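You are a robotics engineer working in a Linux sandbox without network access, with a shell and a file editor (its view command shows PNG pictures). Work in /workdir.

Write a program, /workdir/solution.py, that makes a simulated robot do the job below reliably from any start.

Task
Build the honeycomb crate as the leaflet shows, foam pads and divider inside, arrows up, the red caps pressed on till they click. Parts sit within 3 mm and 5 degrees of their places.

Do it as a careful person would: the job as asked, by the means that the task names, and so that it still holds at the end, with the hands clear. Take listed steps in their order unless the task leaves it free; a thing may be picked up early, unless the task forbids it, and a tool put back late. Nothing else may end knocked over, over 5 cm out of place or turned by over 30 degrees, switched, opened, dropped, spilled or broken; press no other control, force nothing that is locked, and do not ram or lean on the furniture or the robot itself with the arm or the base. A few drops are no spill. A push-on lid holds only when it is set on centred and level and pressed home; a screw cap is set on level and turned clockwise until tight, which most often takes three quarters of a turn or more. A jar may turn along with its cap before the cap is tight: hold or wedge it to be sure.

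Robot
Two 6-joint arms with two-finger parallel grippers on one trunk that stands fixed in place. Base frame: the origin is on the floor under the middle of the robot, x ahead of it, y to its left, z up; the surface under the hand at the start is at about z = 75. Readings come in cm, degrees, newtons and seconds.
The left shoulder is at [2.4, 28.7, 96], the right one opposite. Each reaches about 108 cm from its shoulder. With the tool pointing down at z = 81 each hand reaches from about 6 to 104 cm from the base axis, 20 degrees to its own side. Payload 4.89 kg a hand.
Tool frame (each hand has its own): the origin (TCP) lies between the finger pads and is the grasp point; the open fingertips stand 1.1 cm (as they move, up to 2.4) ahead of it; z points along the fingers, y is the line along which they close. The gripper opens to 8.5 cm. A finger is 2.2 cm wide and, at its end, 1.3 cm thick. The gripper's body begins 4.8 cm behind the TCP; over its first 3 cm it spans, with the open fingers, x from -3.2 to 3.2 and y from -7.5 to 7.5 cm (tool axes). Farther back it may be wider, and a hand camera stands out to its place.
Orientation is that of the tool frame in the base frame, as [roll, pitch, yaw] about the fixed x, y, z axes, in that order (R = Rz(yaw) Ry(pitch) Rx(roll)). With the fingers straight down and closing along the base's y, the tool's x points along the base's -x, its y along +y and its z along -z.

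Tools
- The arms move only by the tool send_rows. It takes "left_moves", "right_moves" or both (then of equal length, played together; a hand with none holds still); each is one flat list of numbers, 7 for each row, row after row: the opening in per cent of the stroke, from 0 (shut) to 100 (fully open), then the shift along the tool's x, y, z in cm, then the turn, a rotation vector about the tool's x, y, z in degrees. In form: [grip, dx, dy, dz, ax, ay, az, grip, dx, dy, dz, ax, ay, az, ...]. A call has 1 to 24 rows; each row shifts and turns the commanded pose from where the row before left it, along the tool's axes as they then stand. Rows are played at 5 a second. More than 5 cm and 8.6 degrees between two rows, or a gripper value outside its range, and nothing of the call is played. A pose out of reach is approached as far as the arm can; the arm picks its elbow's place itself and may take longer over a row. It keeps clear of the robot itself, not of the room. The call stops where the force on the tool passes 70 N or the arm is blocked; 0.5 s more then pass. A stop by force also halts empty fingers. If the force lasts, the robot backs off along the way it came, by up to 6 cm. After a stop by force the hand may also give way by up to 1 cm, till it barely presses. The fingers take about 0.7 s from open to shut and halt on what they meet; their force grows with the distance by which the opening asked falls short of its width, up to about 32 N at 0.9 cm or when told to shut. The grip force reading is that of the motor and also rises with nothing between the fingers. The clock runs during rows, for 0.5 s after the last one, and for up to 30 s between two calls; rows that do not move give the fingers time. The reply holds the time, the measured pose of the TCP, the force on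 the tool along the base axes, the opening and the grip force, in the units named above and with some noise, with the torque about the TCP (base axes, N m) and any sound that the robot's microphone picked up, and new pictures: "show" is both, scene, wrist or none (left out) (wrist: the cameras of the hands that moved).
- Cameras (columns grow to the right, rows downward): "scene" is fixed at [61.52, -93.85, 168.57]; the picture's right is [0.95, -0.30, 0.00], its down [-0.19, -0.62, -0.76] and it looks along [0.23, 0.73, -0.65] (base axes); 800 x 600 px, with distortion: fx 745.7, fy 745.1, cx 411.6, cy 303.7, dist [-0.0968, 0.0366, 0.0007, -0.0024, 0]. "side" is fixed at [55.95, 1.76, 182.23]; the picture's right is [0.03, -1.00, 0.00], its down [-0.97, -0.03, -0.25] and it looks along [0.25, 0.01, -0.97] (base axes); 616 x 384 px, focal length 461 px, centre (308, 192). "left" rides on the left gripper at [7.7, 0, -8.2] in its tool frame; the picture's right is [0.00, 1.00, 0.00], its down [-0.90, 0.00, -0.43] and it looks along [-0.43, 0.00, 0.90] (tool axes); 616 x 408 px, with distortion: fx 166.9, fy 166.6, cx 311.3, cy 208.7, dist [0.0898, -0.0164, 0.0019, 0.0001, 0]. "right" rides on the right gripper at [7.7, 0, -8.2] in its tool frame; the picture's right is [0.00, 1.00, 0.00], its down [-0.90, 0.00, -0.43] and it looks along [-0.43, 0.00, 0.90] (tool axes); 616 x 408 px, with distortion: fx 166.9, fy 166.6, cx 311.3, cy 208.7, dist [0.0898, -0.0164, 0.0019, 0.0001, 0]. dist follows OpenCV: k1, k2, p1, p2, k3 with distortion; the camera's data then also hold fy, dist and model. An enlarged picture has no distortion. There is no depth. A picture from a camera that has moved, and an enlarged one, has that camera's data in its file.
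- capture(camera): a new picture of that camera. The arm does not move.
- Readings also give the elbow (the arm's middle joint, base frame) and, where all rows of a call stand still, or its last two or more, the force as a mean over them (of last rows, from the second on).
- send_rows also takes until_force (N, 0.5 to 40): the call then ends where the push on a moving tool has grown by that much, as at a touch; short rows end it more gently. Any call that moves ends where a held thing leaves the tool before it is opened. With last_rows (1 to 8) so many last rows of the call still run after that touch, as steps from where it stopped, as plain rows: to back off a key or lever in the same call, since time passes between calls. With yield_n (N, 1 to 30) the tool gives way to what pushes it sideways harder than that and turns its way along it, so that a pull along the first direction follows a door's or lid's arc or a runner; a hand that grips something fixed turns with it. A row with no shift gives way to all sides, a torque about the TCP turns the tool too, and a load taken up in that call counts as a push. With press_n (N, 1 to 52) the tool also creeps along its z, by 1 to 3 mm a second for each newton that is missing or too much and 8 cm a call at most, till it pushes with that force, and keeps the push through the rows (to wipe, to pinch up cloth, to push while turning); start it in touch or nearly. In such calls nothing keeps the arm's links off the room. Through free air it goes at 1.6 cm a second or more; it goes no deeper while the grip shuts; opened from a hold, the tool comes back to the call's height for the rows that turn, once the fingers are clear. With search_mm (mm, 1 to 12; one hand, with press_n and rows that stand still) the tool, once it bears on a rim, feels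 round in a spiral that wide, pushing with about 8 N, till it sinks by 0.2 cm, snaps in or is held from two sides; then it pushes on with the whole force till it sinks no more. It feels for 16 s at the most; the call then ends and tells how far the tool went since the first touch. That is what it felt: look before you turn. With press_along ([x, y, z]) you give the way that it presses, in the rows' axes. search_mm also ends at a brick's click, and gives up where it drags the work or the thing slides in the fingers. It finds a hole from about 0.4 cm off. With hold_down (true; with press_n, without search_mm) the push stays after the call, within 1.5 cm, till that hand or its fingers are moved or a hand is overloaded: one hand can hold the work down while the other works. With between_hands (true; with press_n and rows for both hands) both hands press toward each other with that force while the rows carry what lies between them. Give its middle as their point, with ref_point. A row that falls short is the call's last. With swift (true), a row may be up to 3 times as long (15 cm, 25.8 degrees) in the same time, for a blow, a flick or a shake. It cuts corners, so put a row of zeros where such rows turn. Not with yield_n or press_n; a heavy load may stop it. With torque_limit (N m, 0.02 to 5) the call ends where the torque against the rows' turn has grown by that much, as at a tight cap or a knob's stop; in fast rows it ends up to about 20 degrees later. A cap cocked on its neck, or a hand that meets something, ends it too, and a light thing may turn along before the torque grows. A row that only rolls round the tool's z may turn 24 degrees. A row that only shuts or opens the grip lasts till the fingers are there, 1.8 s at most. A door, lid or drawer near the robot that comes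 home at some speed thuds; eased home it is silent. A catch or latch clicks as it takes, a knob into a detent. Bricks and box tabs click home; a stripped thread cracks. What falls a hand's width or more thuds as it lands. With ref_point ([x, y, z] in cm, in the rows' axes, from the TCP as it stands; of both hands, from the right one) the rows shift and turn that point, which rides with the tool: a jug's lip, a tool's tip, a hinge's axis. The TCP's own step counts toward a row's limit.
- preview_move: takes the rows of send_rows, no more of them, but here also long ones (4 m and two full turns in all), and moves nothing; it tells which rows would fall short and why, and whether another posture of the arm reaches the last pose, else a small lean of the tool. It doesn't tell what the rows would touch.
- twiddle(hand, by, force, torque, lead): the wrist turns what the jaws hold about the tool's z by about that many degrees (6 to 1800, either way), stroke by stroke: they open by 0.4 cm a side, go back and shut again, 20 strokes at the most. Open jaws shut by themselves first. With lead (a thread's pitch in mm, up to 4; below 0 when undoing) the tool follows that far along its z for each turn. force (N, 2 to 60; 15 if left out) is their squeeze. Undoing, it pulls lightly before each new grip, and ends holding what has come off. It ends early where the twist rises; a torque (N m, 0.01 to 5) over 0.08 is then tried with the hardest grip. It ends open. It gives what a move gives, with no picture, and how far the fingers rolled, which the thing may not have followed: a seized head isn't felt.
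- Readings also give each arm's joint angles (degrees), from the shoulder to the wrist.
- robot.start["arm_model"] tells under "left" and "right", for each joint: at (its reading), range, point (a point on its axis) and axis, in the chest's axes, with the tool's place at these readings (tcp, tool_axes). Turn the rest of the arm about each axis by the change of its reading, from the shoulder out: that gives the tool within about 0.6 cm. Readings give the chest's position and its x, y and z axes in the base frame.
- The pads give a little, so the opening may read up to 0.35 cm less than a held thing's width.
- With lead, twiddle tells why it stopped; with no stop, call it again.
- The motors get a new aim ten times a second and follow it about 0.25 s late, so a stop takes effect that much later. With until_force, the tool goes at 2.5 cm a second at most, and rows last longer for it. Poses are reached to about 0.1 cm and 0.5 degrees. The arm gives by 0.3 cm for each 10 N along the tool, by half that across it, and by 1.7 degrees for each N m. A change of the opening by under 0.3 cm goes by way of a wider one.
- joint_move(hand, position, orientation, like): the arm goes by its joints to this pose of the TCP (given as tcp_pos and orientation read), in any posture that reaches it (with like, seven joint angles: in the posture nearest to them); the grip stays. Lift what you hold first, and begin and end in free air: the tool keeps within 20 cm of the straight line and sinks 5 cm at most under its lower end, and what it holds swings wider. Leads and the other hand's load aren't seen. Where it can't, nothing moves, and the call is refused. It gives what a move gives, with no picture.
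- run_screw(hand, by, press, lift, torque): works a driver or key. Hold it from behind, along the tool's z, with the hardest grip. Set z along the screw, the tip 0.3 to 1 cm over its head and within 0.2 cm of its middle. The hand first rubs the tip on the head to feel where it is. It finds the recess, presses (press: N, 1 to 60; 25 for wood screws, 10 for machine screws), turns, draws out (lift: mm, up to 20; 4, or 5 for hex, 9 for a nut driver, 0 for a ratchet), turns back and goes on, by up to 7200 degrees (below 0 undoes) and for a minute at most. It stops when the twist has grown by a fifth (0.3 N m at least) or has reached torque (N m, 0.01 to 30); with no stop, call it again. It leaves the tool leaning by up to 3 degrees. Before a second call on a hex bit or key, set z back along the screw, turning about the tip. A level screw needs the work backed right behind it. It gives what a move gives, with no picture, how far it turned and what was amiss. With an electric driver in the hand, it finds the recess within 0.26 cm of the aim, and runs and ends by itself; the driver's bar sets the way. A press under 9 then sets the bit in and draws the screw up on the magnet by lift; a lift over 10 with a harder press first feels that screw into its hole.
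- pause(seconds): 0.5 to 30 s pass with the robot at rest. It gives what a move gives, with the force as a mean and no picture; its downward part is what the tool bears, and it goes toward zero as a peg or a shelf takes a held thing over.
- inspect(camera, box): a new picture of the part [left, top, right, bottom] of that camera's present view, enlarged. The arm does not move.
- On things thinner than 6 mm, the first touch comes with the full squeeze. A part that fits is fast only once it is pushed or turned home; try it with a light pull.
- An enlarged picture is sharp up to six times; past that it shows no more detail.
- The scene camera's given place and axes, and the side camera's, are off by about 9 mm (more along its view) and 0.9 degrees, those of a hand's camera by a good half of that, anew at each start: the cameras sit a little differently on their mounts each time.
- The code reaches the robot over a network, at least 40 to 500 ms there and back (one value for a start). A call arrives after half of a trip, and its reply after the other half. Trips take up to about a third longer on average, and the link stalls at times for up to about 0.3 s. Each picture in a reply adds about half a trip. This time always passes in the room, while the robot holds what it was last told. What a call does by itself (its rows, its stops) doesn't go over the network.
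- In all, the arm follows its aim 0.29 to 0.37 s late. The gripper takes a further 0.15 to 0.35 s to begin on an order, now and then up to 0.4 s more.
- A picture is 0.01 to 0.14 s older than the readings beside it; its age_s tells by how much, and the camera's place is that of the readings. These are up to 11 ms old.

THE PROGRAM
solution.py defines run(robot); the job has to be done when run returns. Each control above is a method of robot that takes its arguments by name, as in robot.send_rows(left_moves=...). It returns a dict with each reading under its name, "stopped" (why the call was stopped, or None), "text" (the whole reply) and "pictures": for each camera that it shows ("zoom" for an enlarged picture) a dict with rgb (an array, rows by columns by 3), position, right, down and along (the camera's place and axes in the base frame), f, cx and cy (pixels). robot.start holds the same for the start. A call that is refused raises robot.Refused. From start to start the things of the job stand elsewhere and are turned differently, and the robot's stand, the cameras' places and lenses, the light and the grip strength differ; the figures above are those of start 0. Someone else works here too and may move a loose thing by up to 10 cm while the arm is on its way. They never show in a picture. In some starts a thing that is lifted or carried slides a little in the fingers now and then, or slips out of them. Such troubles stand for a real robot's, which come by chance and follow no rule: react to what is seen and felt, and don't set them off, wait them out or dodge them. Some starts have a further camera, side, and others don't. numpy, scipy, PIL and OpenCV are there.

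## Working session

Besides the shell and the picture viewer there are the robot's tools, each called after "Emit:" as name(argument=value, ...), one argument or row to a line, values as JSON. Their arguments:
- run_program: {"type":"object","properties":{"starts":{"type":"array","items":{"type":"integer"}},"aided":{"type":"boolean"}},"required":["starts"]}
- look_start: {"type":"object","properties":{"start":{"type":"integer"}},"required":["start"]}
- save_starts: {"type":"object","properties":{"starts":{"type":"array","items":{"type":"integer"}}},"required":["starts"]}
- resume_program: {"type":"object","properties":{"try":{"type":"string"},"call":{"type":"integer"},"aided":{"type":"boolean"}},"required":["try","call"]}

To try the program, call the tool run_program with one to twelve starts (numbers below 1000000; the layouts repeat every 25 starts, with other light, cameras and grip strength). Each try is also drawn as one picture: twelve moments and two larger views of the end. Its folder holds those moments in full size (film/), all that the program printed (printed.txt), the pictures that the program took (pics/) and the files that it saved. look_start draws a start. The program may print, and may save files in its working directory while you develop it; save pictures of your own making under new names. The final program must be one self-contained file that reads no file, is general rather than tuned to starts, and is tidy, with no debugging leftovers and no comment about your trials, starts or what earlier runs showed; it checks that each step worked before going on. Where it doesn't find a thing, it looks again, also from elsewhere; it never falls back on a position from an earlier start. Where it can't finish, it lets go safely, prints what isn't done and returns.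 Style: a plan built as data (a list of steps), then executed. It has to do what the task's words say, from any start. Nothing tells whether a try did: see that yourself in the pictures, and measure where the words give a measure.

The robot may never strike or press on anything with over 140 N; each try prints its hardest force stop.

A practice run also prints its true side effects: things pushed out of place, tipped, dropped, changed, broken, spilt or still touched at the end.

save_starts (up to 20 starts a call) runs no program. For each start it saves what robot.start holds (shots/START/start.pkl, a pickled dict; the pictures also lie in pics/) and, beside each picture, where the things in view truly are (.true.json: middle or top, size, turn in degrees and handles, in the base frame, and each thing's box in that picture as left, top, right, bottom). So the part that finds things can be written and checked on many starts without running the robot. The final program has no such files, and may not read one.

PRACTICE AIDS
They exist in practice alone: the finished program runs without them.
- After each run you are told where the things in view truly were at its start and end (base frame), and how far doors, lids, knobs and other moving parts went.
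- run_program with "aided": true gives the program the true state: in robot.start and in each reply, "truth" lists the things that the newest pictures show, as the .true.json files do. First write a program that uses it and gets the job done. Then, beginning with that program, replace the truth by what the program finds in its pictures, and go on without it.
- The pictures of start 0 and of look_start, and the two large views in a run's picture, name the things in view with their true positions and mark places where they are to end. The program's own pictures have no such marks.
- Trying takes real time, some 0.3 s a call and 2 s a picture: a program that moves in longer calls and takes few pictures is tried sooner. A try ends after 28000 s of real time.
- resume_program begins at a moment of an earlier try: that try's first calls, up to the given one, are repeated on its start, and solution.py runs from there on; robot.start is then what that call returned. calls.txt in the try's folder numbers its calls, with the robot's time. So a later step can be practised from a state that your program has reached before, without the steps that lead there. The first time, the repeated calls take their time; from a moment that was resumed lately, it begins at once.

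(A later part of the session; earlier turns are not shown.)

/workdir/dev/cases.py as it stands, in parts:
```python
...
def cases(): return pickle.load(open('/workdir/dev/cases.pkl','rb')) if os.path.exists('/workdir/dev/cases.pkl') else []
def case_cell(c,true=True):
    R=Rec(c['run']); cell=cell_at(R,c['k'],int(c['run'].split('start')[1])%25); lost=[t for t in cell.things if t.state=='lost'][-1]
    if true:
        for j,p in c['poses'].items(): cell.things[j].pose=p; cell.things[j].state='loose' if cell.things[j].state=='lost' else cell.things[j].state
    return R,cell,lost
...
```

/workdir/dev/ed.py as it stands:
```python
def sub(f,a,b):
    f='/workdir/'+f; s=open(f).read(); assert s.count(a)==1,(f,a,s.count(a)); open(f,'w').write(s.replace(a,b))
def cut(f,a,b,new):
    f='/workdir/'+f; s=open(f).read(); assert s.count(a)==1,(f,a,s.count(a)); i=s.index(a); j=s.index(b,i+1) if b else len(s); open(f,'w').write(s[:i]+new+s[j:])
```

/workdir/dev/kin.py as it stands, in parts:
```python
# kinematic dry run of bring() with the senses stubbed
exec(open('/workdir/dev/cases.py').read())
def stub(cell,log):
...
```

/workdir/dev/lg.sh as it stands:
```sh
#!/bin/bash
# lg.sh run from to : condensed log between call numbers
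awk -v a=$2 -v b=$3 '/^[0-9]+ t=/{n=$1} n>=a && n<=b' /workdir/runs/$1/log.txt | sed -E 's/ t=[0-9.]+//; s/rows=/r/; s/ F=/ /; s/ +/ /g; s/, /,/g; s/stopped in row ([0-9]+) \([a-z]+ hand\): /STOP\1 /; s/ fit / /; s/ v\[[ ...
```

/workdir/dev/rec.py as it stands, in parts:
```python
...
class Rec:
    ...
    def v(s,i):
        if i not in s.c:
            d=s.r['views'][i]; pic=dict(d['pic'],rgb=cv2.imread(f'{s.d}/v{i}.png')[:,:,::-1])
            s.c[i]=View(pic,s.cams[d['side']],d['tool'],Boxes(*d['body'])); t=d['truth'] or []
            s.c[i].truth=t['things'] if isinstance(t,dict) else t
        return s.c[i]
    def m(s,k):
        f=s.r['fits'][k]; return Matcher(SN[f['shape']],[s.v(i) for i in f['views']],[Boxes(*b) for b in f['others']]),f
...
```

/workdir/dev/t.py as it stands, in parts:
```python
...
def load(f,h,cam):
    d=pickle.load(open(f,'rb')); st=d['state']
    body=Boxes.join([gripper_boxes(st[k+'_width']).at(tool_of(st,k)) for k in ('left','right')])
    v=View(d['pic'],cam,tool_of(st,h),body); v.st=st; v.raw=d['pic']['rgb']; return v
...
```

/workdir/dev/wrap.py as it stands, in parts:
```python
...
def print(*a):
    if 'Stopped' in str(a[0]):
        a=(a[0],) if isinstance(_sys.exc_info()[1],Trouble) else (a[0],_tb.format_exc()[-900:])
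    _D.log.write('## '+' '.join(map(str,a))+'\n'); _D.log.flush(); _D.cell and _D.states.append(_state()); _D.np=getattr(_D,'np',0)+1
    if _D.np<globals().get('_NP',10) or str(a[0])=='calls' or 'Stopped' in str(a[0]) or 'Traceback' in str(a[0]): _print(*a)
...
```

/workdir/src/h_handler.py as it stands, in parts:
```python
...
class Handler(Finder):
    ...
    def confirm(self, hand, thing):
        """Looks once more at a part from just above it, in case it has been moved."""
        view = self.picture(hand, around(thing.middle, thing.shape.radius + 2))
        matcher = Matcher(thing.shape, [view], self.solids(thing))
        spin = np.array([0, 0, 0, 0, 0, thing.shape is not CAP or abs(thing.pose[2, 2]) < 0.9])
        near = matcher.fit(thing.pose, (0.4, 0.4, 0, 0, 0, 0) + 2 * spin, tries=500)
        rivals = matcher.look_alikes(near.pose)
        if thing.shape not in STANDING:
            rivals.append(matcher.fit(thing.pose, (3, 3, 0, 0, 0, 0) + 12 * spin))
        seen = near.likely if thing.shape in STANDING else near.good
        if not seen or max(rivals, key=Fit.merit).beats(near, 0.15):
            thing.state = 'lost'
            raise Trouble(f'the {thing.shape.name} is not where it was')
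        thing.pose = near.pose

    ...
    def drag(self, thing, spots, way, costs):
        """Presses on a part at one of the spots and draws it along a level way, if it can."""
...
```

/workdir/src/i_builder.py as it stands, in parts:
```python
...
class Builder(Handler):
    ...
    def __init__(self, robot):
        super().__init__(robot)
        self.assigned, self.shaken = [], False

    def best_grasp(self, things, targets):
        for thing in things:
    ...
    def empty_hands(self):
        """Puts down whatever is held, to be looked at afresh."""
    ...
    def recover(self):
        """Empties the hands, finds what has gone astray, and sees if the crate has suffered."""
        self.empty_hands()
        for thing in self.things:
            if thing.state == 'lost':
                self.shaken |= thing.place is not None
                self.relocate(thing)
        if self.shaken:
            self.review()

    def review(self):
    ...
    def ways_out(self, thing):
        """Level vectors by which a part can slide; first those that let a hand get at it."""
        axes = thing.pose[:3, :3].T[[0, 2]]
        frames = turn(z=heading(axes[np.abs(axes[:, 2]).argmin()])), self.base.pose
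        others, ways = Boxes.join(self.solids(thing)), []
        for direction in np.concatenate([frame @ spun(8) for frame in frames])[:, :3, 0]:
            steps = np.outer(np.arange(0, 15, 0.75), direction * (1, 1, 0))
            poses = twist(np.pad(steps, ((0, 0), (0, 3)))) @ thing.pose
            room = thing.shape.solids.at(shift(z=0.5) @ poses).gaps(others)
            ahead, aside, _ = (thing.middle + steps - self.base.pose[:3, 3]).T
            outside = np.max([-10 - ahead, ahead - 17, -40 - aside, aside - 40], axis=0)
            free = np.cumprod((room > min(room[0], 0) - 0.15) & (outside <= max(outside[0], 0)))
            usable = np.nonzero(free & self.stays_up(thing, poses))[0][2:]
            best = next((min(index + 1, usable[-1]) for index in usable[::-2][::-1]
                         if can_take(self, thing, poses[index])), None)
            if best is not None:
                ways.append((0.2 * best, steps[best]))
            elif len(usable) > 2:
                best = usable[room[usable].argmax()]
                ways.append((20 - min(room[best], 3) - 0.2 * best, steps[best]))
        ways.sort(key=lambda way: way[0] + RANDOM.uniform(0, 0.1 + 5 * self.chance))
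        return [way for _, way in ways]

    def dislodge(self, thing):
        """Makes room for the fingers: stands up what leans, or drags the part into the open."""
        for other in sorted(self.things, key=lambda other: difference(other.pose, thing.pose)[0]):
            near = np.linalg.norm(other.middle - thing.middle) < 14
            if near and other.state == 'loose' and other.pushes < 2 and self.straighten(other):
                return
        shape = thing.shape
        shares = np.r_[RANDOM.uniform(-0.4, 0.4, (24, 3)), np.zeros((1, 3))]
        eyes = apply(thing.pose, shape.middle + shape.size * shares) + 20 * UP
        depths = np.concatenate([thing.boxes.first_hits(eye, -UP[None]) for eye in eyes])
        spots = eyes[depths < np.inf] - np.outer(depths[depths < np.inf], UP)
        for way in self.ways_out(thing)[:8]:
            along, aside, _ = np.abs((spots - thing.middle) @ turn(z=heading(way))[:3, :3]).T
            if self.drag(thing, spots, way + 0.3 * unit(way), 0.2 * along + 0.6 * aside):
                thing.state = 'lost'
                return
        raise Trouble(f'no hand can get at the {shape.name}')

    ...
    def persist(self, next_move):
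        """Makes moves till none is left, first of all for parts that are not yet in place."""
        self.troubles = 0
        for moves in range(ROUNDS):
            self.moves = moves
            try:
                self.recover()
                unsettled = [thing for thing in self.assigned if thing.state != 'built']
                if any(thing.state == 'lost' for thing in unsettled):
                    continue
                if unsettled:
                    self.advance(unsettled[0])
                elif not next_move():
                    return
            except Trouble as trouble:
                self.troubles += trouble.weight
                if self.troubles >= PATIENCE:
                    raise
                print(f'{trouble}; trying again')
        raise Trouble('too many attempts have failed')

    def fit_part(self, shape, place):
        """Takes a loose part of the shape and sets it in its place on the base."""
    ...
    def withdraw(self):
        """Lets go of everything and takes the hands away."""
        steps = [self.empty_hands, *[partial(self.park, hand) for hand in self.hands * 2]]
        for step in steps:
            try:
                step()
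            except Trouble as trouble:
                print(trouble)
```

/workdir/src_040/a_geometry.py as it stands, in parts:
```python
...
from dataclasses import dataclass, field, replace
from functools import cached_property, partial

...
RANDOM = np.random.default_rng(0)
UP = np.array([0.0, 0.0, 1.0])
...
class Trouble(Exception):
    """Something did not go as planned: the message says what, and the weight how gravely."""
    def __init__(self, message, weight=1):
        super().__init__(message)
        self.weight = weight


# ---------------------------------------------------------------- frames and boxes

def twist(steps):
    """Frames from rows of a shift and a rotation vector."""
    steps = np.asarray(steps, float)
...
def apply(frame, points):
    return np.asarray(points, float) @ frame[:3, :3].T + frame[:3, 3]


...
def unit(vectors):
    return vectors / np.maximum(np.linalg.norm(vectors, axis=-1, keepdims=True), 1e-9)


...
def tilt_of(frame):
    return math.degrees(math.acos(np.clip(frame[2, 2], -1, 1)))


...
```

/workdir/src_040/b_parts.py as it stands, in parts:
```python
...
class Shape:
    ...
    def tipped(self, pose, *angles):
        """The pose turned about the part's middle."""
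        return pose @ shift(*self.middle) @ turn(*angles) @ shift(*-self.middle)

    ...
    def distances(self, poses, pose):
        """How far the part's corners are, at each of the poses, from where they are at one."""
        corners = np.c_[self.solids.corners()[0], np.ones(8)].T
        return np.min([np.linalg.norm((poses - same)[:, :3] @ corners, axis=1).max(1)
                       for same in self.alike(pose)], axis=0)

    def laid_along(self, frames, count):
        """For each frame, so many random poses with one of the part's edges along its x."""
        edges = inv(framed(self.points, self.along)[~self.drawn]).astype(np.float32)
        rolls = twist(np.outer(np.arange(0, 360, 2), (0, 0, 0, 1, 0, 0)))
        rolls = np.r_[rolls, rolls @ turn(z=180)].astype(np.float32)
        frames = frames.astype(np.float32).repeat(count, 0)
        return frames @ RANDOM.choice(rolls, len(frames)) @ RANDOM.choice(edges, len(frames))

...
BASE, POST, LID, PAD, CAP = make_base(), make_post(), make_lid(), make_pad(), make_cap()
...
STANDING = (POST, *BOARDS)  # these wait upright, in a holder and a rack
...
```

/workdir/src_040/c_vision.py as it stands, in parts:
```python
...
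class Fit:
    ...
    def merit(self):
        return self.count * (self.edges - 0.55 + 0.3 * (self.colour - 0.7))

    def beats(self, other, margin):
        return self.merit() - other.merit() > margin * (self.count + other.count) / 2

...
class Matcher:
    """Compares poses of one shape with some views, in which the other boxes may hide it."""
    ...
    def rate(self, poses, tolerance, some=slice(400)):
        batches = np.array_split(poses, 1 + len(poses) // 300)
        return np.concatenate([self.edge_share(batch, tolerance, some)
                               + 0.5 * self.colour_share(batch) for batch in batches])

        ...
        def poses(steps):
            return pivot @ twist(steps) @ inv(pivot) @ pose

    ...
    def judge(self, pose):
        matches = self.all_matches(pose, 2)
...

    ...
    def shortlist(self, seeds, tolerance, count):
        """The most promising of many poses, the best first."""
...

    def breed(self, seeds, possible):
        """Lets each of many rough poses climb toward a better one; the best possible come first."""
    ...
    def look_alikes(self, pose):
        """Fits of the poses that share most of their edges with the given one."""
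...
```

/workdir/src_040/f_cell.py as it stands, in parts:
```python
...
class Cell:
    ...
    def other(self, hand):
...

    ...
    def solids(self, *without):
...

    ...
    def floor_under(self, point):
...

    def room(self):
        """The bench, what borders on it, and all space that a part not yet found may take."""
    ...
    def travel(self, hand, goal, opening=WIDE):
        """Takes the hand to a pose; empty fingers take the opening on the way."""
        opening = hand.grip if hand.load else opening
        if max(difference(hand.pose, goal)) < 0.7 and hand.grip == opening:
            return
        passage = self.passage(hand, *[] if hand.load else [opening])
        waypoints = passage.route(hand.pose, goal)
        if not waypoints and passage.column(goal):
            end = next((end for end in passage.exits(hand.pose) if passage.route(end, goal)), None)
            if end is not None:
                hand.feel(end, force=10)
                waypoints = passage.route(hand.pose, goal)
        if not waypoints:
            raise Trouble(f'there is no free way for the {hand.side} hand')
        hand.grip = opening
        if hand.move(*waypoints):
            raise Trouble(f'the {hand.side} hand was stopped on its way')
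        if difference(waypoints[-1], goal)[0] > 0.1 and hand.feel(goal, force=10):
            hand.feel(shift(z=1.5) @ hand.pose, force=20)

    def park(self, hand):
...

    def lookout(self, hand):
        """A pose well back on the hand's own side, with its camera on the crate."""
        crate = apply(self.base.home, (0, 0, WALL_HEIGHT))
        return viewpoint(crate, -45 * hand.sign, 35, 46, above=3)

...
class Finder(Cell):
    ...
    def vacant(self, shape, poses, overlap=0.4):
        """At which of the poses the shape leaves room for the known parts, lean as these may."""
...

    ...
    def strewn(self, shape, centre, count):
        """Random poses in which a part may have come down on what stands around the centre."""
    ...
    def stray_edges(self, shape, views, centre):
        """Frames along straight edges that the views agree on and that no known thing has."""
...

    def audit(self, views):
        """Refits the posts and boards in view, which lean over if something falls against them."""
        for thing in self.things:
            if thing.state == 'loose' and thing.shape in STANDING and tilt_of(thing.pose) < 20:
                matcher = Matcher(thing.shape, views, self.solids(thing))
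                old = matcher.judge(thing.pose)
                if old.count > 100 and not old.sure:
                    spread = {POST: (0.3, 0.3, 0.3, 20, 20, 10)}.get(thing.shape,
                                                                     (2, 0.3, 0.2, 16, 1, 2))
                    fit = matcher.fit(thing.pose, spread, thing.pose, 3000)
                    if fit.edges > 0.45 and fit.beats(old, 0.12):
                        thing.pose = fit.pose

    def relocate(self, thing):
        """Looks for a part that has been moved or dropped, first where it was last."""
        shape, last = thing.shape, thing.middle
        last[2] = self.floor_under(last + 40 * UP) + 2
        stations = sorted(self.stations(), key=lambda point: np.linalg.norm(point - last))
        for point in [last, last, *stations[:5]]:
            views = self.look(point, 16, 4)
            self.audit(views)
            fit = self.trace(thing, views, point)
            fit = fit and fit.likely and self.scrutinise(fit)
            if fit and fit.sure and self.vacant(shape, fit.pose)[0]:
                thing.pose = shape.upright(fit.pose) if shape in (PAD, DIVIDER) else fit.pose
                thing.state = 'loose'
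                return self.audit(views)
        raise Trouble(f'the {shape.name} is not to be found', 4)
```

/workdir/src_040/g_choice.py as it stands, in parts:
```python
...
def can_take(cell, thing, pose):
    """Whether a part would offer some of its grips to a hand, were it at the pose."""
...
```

```bash
cd /workdir; cat > /tmp/e.py <<'E'
import sys; ids=list(map(int,sys.argv[1:])); sys.argv=['x']
exec(open('/workdir/dev/cases.py').read())
for i in ids:
    c=cases()[i]; R,cell,t=case_cell(c,False); j=cell.things.index(t); views=[R.v(k) for k in c['views']]; T=c['poses'][j]; sh=t.shape
    last=t.middle; last[2]=cell.floor_under(last+40*UP)+2; cell.audit(views); m=Matcher(sh,views,cell.solids())
    def d(P): return np.min([sh.distances(P,p) for p in (T,sh.tipped(T,180))],axis=0)
    print('true rate',m.rate(T[None],0.5,slice(120)),m.rate(T[None],0.16,slice(160)),cell.vacant(sh,T,0.7))
    for seeds in (cell.strewn(sh,last,300000), sh.laid_along(cell.stray_edges(sh,views,last),3000)):
        print('seeds',np.sort(d(seeds))[:3].round(1),end=' ')
        seeds=m.shortlist(seeds,0.5,5000); D=d(seeds); k=np.argsort(D)[:3]; print('short',D[k].round(1),k,m.rate(seeds[[0,1000,-1]],0.5,slice(120)).round(2),end=' ')
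        seeds=m.breed(seeds,lambda p:cell.vacant(sh,p,0.7)); D=d(seeds); k=np.argsort(D)[:3]; print('bred',D[k].round(1),k,cell.vacant(sh,seeds).mean(),[round(m.judge(s).merit()) for s in seeds[[0,10,50,*k]]])
E
python3 /tmp/e.py 69 69
```

```text
true rate [1.126] [1.065] [False]
seeds [7.  7.1 7.3] short [7.  7.1 7.3] [3604 1848 3888] [1.06 0.92 0.86] bred [8.4 8.5 9. ] [72 93 87] 0.93 [260, 56, 11, -10, -42, -21]
seeds [0.3 0.3 0.4] short [0.3 0.3 0.4] [ 24 369 238] [1.27 1.06 0.99] bred [0.2 0.3 0.3] [46 32 50] 0.23469387755102042 [259, 259, 101, 107, 114, 101]
true rate [1.126] [1.065] [False]
seeds [6.3 7.2 7.2] short [7.2 7.2 7.7] [1540 4580 1810] [1.08 0.92 0.86] bred [7.8 8.4 8.4] [24 94 38] 0.8787878787878788 [260, 64, 14, 36, -41, 24]
seeds [0.2 0.4 0.4] short [0.2 0.4 0.4] [78 14 96] [1.3  1.06 0.99] bred [0.3 0.4 0.4] [43 31 36] 0.2916666666666667 [259, 255, 99, 100, 111, 110]
```

```bash
cd /workdir; cat > /tmp/e.py <<'E'
import sys; ids=list(map(int,sys.argv[1:])); sys.argv=['x']
exec(open('/workdir/dev/cases.py').read())
out=[]
for i,c in enumerate(cases()):
    if i<21 or i%2!=ids[0]: continue
    R,cell,t=case_cell(c,False); j=cell.things.index(t); views=[R.v(k) for k in c['views']]
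    if j not in c['poses']: continue
    truth=[x for v in views for x in v.truth]
    for known in (0,1):
        if known: t.pose,t.state=c['poses'][j],'loose'
        cell.audit(views)
        for u in cell.things:
            if u is t or u.state!='loose': continue
            f=Matcher(u.shape,views,cell.solids(u)).judge(u.pose)
            d=min([np.linalg.norm(u.middle-x['centre']) for x in truth if SH[x['name']] is u.shape]+[9])
            if f.count>60: out.append((i,known,u.shape.name,int(f.count),round(float(f.edges),2),round(f.colour,2),round(d,1),bool(f.good),bool(f.likely),round(np.linalg.norm((u.middle-apply(c['poses'][j],t.shape.middle))[:2]))))
pickle.dump(out,open(f'/tmp/o{ids[0]}.pkl','wb'))
E
python3 /tmp/e.py 0 & python3 /tmp/e.py 1; wait; python3 - <<'E'
import pickle
o=pickle.load(open('/tmp/o0.pkl','rb'))+pickle.load(open('/tmp/o1.pkl','rb')); print(len(o))
for r in sorted(o):
    if (not r[8] or r[6]>1.2) and r[9]<25: print(*r)
E
```

```text
955
27 0 cap 91 0.84 0.43 0.1 False False 21
27 0 cap 102 0.63 0.02 0.0 False False 15
27 0 cap 149 0.71 0.2 0.1 False False 13
57 0 long wall 368 0.6 0.95 1.2 True False 5
58 0 long wall 560 0.47 0.8 5.2 False False 19
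58 1 long wall 543 0.47 0.79 5.2 False False 19
69 0 long wall 806 0.33 0.95 4.4 False False 2
69 1 long wall 738 0.35 0.95 4.4 False False 2
78 0 post 522 0.57 0.64 5.9 True False 4
78 1 post 421 0.52 0.55 5.9 False False 4
96 0 lid 733 0.25 0.6 6.3 False False 18
96 1 lid 731 0.25 0.6 6.3 False False 18
104 0 cap 147 0.37 0.12 0.1 False False 23
```

```bash
cd /workdir; python3 - <<'E'
exec(open('dev/ed.py').read())
cut('src/f_cell.py','''    def audit(self, views):''','''    def relocate(self, thing):''','''    def audit(self, views):
        """Notes which of the loose parts in view have been knocked askew, or knocked away."""
        for thing in self.things:
            if thing.state != 'loose' or thing.shape is CAP:
                continue
            matcher = Matcher(thing.shape, views, self.solids(thing))
            fit = matcher.judge(thing.pose)
            standing = thing.shape in STANDING and tilt_of(thing.pose) < 20
            if standing and fit.count > 100 and not fit.sure:
                spread = (2, 0.3, 0.2, 16, 1, 2)
                spread = (0.3, 0.3, 0.3, 20, 20, 10) if thing.shape is POST else spread
                askew = matcher.fit(thing.pose, spread, thing.pose, 3000)
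                if askew.edges > 0.45 and askew.beats(fit, 0.12):
                    fit, thing.pose = askew, askew.pose
            if fit.count > 150 and fit.edges < 0.55:
                thing.state = 'lost'

''')
sub('src/f_cell.py','''            raise Trouble(f'there is no free way for the {hand.side} hand')''','''            raise Blocked(f'there is no free way for the {hand.side} hand')''')
sub('src/f_cell.py','''            raise Trouble(f'the {hand.side} hand was stopped on its way')''','''            raise Blocked(f'the {hand.side} hand was stopped on its way')''')
sub('src/f_cell.py','''    def lookout(self, hand):''','''    def park_empty_hands(self):
        """Tries each hand twice, as one may be in the way of the other."""
        for hand in self.hands * 2:
            if not hand.load:
                with suppress(Blocked):
                    self.park(hand)

    def lookout(self, hand):''')
sub('src/a_geometry.py','''        self.weight = weight

''','''        self.weight = weight


class Blocked(Trouble):
    """A hand does not get to where it is sent."""

''')
sub('src/h_handler.py','''        rivals = matcher.look_alikes(near.pose)
''','''        if near.count < 30:     # it is hidden behind others
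            return
        rivals = matcher.look_alikes(near.pose)
''')
sub('src/i_builder.py','''        self.assigned, self.shaken = [], False
''','''        self.assigned, self.shaken = [], False
        self.drags = []     # from where, and which way, parts have been dragged
''')
sub('src/i_builder.py','''        for thing in self.things:
            if thing.state == 'lost':
                self.shaken |= thing.place is not None
''','''        for thing in sorted(self.things, key=lambda thing: thing.state != 'lost'):
            if thing.state == 'lost':
                self.shaken |= thing.place is not None
''')
sub('src/i_builder.py','''                unsettled = [thing for thing in self.assigned if thing.state != 'built']
                if any(thing.state == 'lost' for thing in unsettled):
                    continue
''','''                if any(thing.state == 'lost' for thing in self.things):
                    continue
                unsettled = [thing for thing in self.assigned if thing.state != 'built']
''')
sub('src/i_builder.py','''                print(f'{trouble}; trying again')
''','''                print(f'{trouble}; trying again')
                if isinstance(trouble, Blocked):
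                    self.park_empty_hands()
''')
sub('src/i_builder.py','''            best = next((min(index + 1, usable[-1]) for index in usable[::-2][::-1]
                         if can_take(self, thing, poses[index])), None)
            if best is not None:
                ways.append((0.2 * best, steps[best]))
            elif len(usable) > 2:
                best = usable[room[usable].argmax()]
                ways.append((20 - min(room[best], 3) - 0.2 * best, steps[best]))
''','''            best = next((min(index + 2, usable[-1]) for index in usable[::-2][::-1]
                         if can_take(self, thing, poses[index])), None)
            in_vain = 30 * sum(np.linalg.norm(start - thing.middle) < 1 and way @ direction > 0.75
                               for start, way in self.drags)
            if best is not None:
                ways.append((in_vain + 0.2 * best, steps[best]))
            elif len(usable) > 2:
                best = usable[room[usable].argmax()]
                ways.append((in_vain + 20 - min(room[best], 3) - 0.2 * best, steps[best]))
''')
sub('src/i_builder.py','''            if self.drag(thing, spots, way + 0.3 * unit(way), 0.2 * along + 0.6 * aside):
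                thing.state = 'lost'
''','''            costs = 0.2 * along + 0.6 * aside + RANDOM.uniform(0, 5 * self.chance, len(spots))
            self.drags.append((thing.middle, unit(way)))
            if self.drag(thing, spots, way + 0.3 * unit(way), costs):
                thing.state = 'lost'
''')
cut('src/i_builder.py','''        steps = [self.empty_hands, *[partial''',None,'''        try:
            self.empty_hands()
        except Trouble as trouble:
            print(trouble)
        self.park_empty_hands()


''')
sub('src/a_geometry.py','from functools import cached_property, partial','from functools import cached_property')
E
grep -n "partial" src/*.py; dev/build.sh; tail -14 src/i_builder.py; python3 dev/tr.py 69 78 58
```

```text
2682 solution.py
    def check(self):
        """Looks over the crate and puts right what has moved."""
        self.shaken = True
        self.persist(lambda: False)

    def withdraw(self):
        """Lets go of everything and takes the hands away."""
        try:
            self.empty_hands()
        except Trouble as trouble:
            print(trouble)
        self.park_empty_hands()


58 long wall moved [13] [] | true e 0.95 c 0.89 n 763 | got 0.96 0.94 n 762 d=0.0 likely 19
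69 long wall moved [] [] | true e 0.85 c 0.95 n 757 | got 0.96 0.95 n 700 d=11.1 likely 21
78 post moved [11] ['post:20!', 'long wall:13'] | true e 0.90 c 0.97 n 732 | got 0.91 0.97 n 731 d=0.0 likely 22
```

```bash
cd /workdir; dev/lg.sh 040_start85 467 706 | grep -vE '^ fit[0-9]+ (discover )?(pad|base|post)' | awk '/ [LR] r[0-9]/{ if ($0 ~ /STOP/ || $0 ~ / r1 \[.*w=[01]\./ ) print; next} /discover/{next} /e=0.[0-7]/{next} {k=$2 $3 int($4) int($5); if(k!=p)print; p=k}' | sed -E 's/ the force.*//; s/c=.*err/err/' | cut -c1-110 | head -64
```

```text
467 R r1 [73.22,-24.57,103.25] [178.2,-0.1,-90.2] w=0.04 [-0.2 0.2 0.7] 
## DROP divider row 2
## the divider slipped out of the fingers; trying again
 fit284 long wall [ 79.86 -24.51 75.63 -8.43 0.78 89.67] e=0.88 err [-0.57 0.06 -0.25] tilt 8.5/0
 fit285 long wall [ 76.04 -24.49 75.98 13.88 -0.15 90.02] e=0.96 err [ 0.04 -0. 0.01] tilt 13.9/12
 fit300 divider [ 73.21 -24.08 75.88 10.41 -0.23 90.17] e=0.80 err [0.18 0.41 0.06] tilt 10.4/12
 fit308 divider [ 74.74 -24.47 84.24 167.46 -0.09 -90.01] e=0.97 err [0.01 0.02 0.09] tilt 167.5/12
514 R r4 3 [74.37,-24.31,86.72] [-179.4,-0.1,-89.1] w=0.0 [0.4 0.8 1.8] STOP4
 fit321 divider [ 72.97 -24.48 75.76 -0.91 0.13 -90. ] e=0.89 err [0.04 0.01 0.01] tilt 0.9/0
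 fit322 divider [ 73.51 -24.55 75.79 -2.71 0.15 89.89] e=0.93 err [ 0.31 -0.04 0.03] tilt 2.7/0
 fit338 divider [ 73.03 -23.99 75.77 0. -0. 89.7 ] e=0.93 err [0.03 0.51 0.02] tilt 0.0/0
554 R r1 [73.06,-24.34,85.27] [-179.9,0.0,-89.9] w=1.0 [-0.2 0.2 4.2] 
 fit340 divider [75.27 3.83 84.23 0.91 -0.36 90.12] e=0.90 err [ 0.04 -0. -0.12] tilt 1.0/0
 fit341 divider [75.32 3.8 84.19 0.63 -0.41 90.07] e=0.93 err [ 0.06 -0.04 -0.16] tilt 0.8/0
 fit342 divider [75.31 3.81 84.19 0.63 -0.41 90.1 ] e=0.95 err [ 0.06 -0.02 -0.16] tilt 0.8/0
 hold divider True 0.28 0.9 
 fit343 divider [75.26 3.92 80.27 0. 0. 90.11] e=0.86 err [ 0.06 -0.08 0.02] tilt 0.0/0
 fit344 divider [75.27 3.86 80.2 -0.01 0.81 90.11] e=0.93 err [ 0.06 -0.08 -0.05] tilt 0.8/0
 fit345 divider [75.26 3.86 80.22 0.05 0.74 90.12] e=0.91 err [ 0.06 -0.08 -0.03] tilt 0.7/0
== 10 look over the crate
 fit355 divider [75.55 3.88 80.3 -1.95 0.03 90.24] e=0.91 err [ 0.2 -0.12 0.05] tilt 1.9/0
 fit356 divider [75.27 3.91 80.27 0. 0. 90.27] e=0.97 err [ 0.07 -0.09 0.02] tilt 0.0/0
== 11 slide in a long wall
578 R r1 [78.89,-24.64,91.67] [179.9,0.1,84.6] w=0.0 [-0.4 -0.7 -1. ] 
581 R r4 3 [78.86,-24.45,88.14] [179.9,0.1,84.6] w=0.0 [0. 0.9 1.3] STOP3
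 fit357 long wall [ 80.13 -24.63 75.67 8.16 -0.63 90.11] e=0.80 err [ 0.33 0.02 -0.21] tilt 8.2/12
 fit366 long wall [ 79.45 -24.63 75.8 -12.13 0.17 -90.05] e=0.97 err [-0.01 0.05 -0.14] tilt 12.1/12
 fit379 divider [75.21 3.95 80.27 0.34 0.07 90.26] e=0.94 err [ 0.03 -0.04 0.02] tilt 0.4/0
 fit380 divider [75.25 3.94 80.27 0. 0. 90.27] e=0.94 err [ 0.05 -0.06 0.02] tilt 0.0/0
616 R r4 3 [81.12,-24.73,88.09] [-180.0,0.2,89.0] w=0.0 [ 0.2 -0.2 0.4] STOP3
 fit381 long wall [ 79.5 -24.58 75.58 0.01 0.42 -90.13] e=0.96 err [ 0. -0.02 -0.24] tilt 0.4/0
 fit397 divider [75.06 3.96 80.16 1.57 0.83 90.05] e=0.93 err [-0.03 0.02 -0.09] tilt 1.8/0
 fit398 divider [75.24 4.03 80.27 0. 0. 90.25] e=0.93 err [0.04 0.03 0.02] tilt 0.0/0
655 R r4 3 [78.07,-24.54,88.08] [179.9,-0.2,-90.6] w=0.02 [ 0.7 -0.2 1.4] STOP4
 fit399 long wall [ 76.28 -24.5 75.58 -0.21 0.05 89.97] e=0.97 err [-0.04 0.01 -0.24] tilt 0.2/0
 fit405 long wall [ 79.5 -24.75 75.77 0. -0. -90.18] e=0.80 err [ 0. -0.15 -0.05] tilt 0.0/0
685 R r1 [79.51,-26.78,85.64] [180.0,-19.9,89.9] w=0.98 [-0.9 0.1 0.4] 
 fit408 long wall [ 82.54 4.13 92.64 -0.11 -0.05 -90.32] e=0.97 err [ 0.05 -0.06 0.02] tilt 0.1/0
 hold long wall True 0.06 0.3 
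705 R r1 [82.33,1.89,90.13] [179.9,-19.9,90.3] w=1.96 [ 0.1 -0.1 0.2] 
 fit411 long wall [ 82.28 4. 80.27 0. 0. -89.74] e=0.93 err [-0.02 0. -0.05] tilt 0.0/0
== 12 slide in a long wall
```

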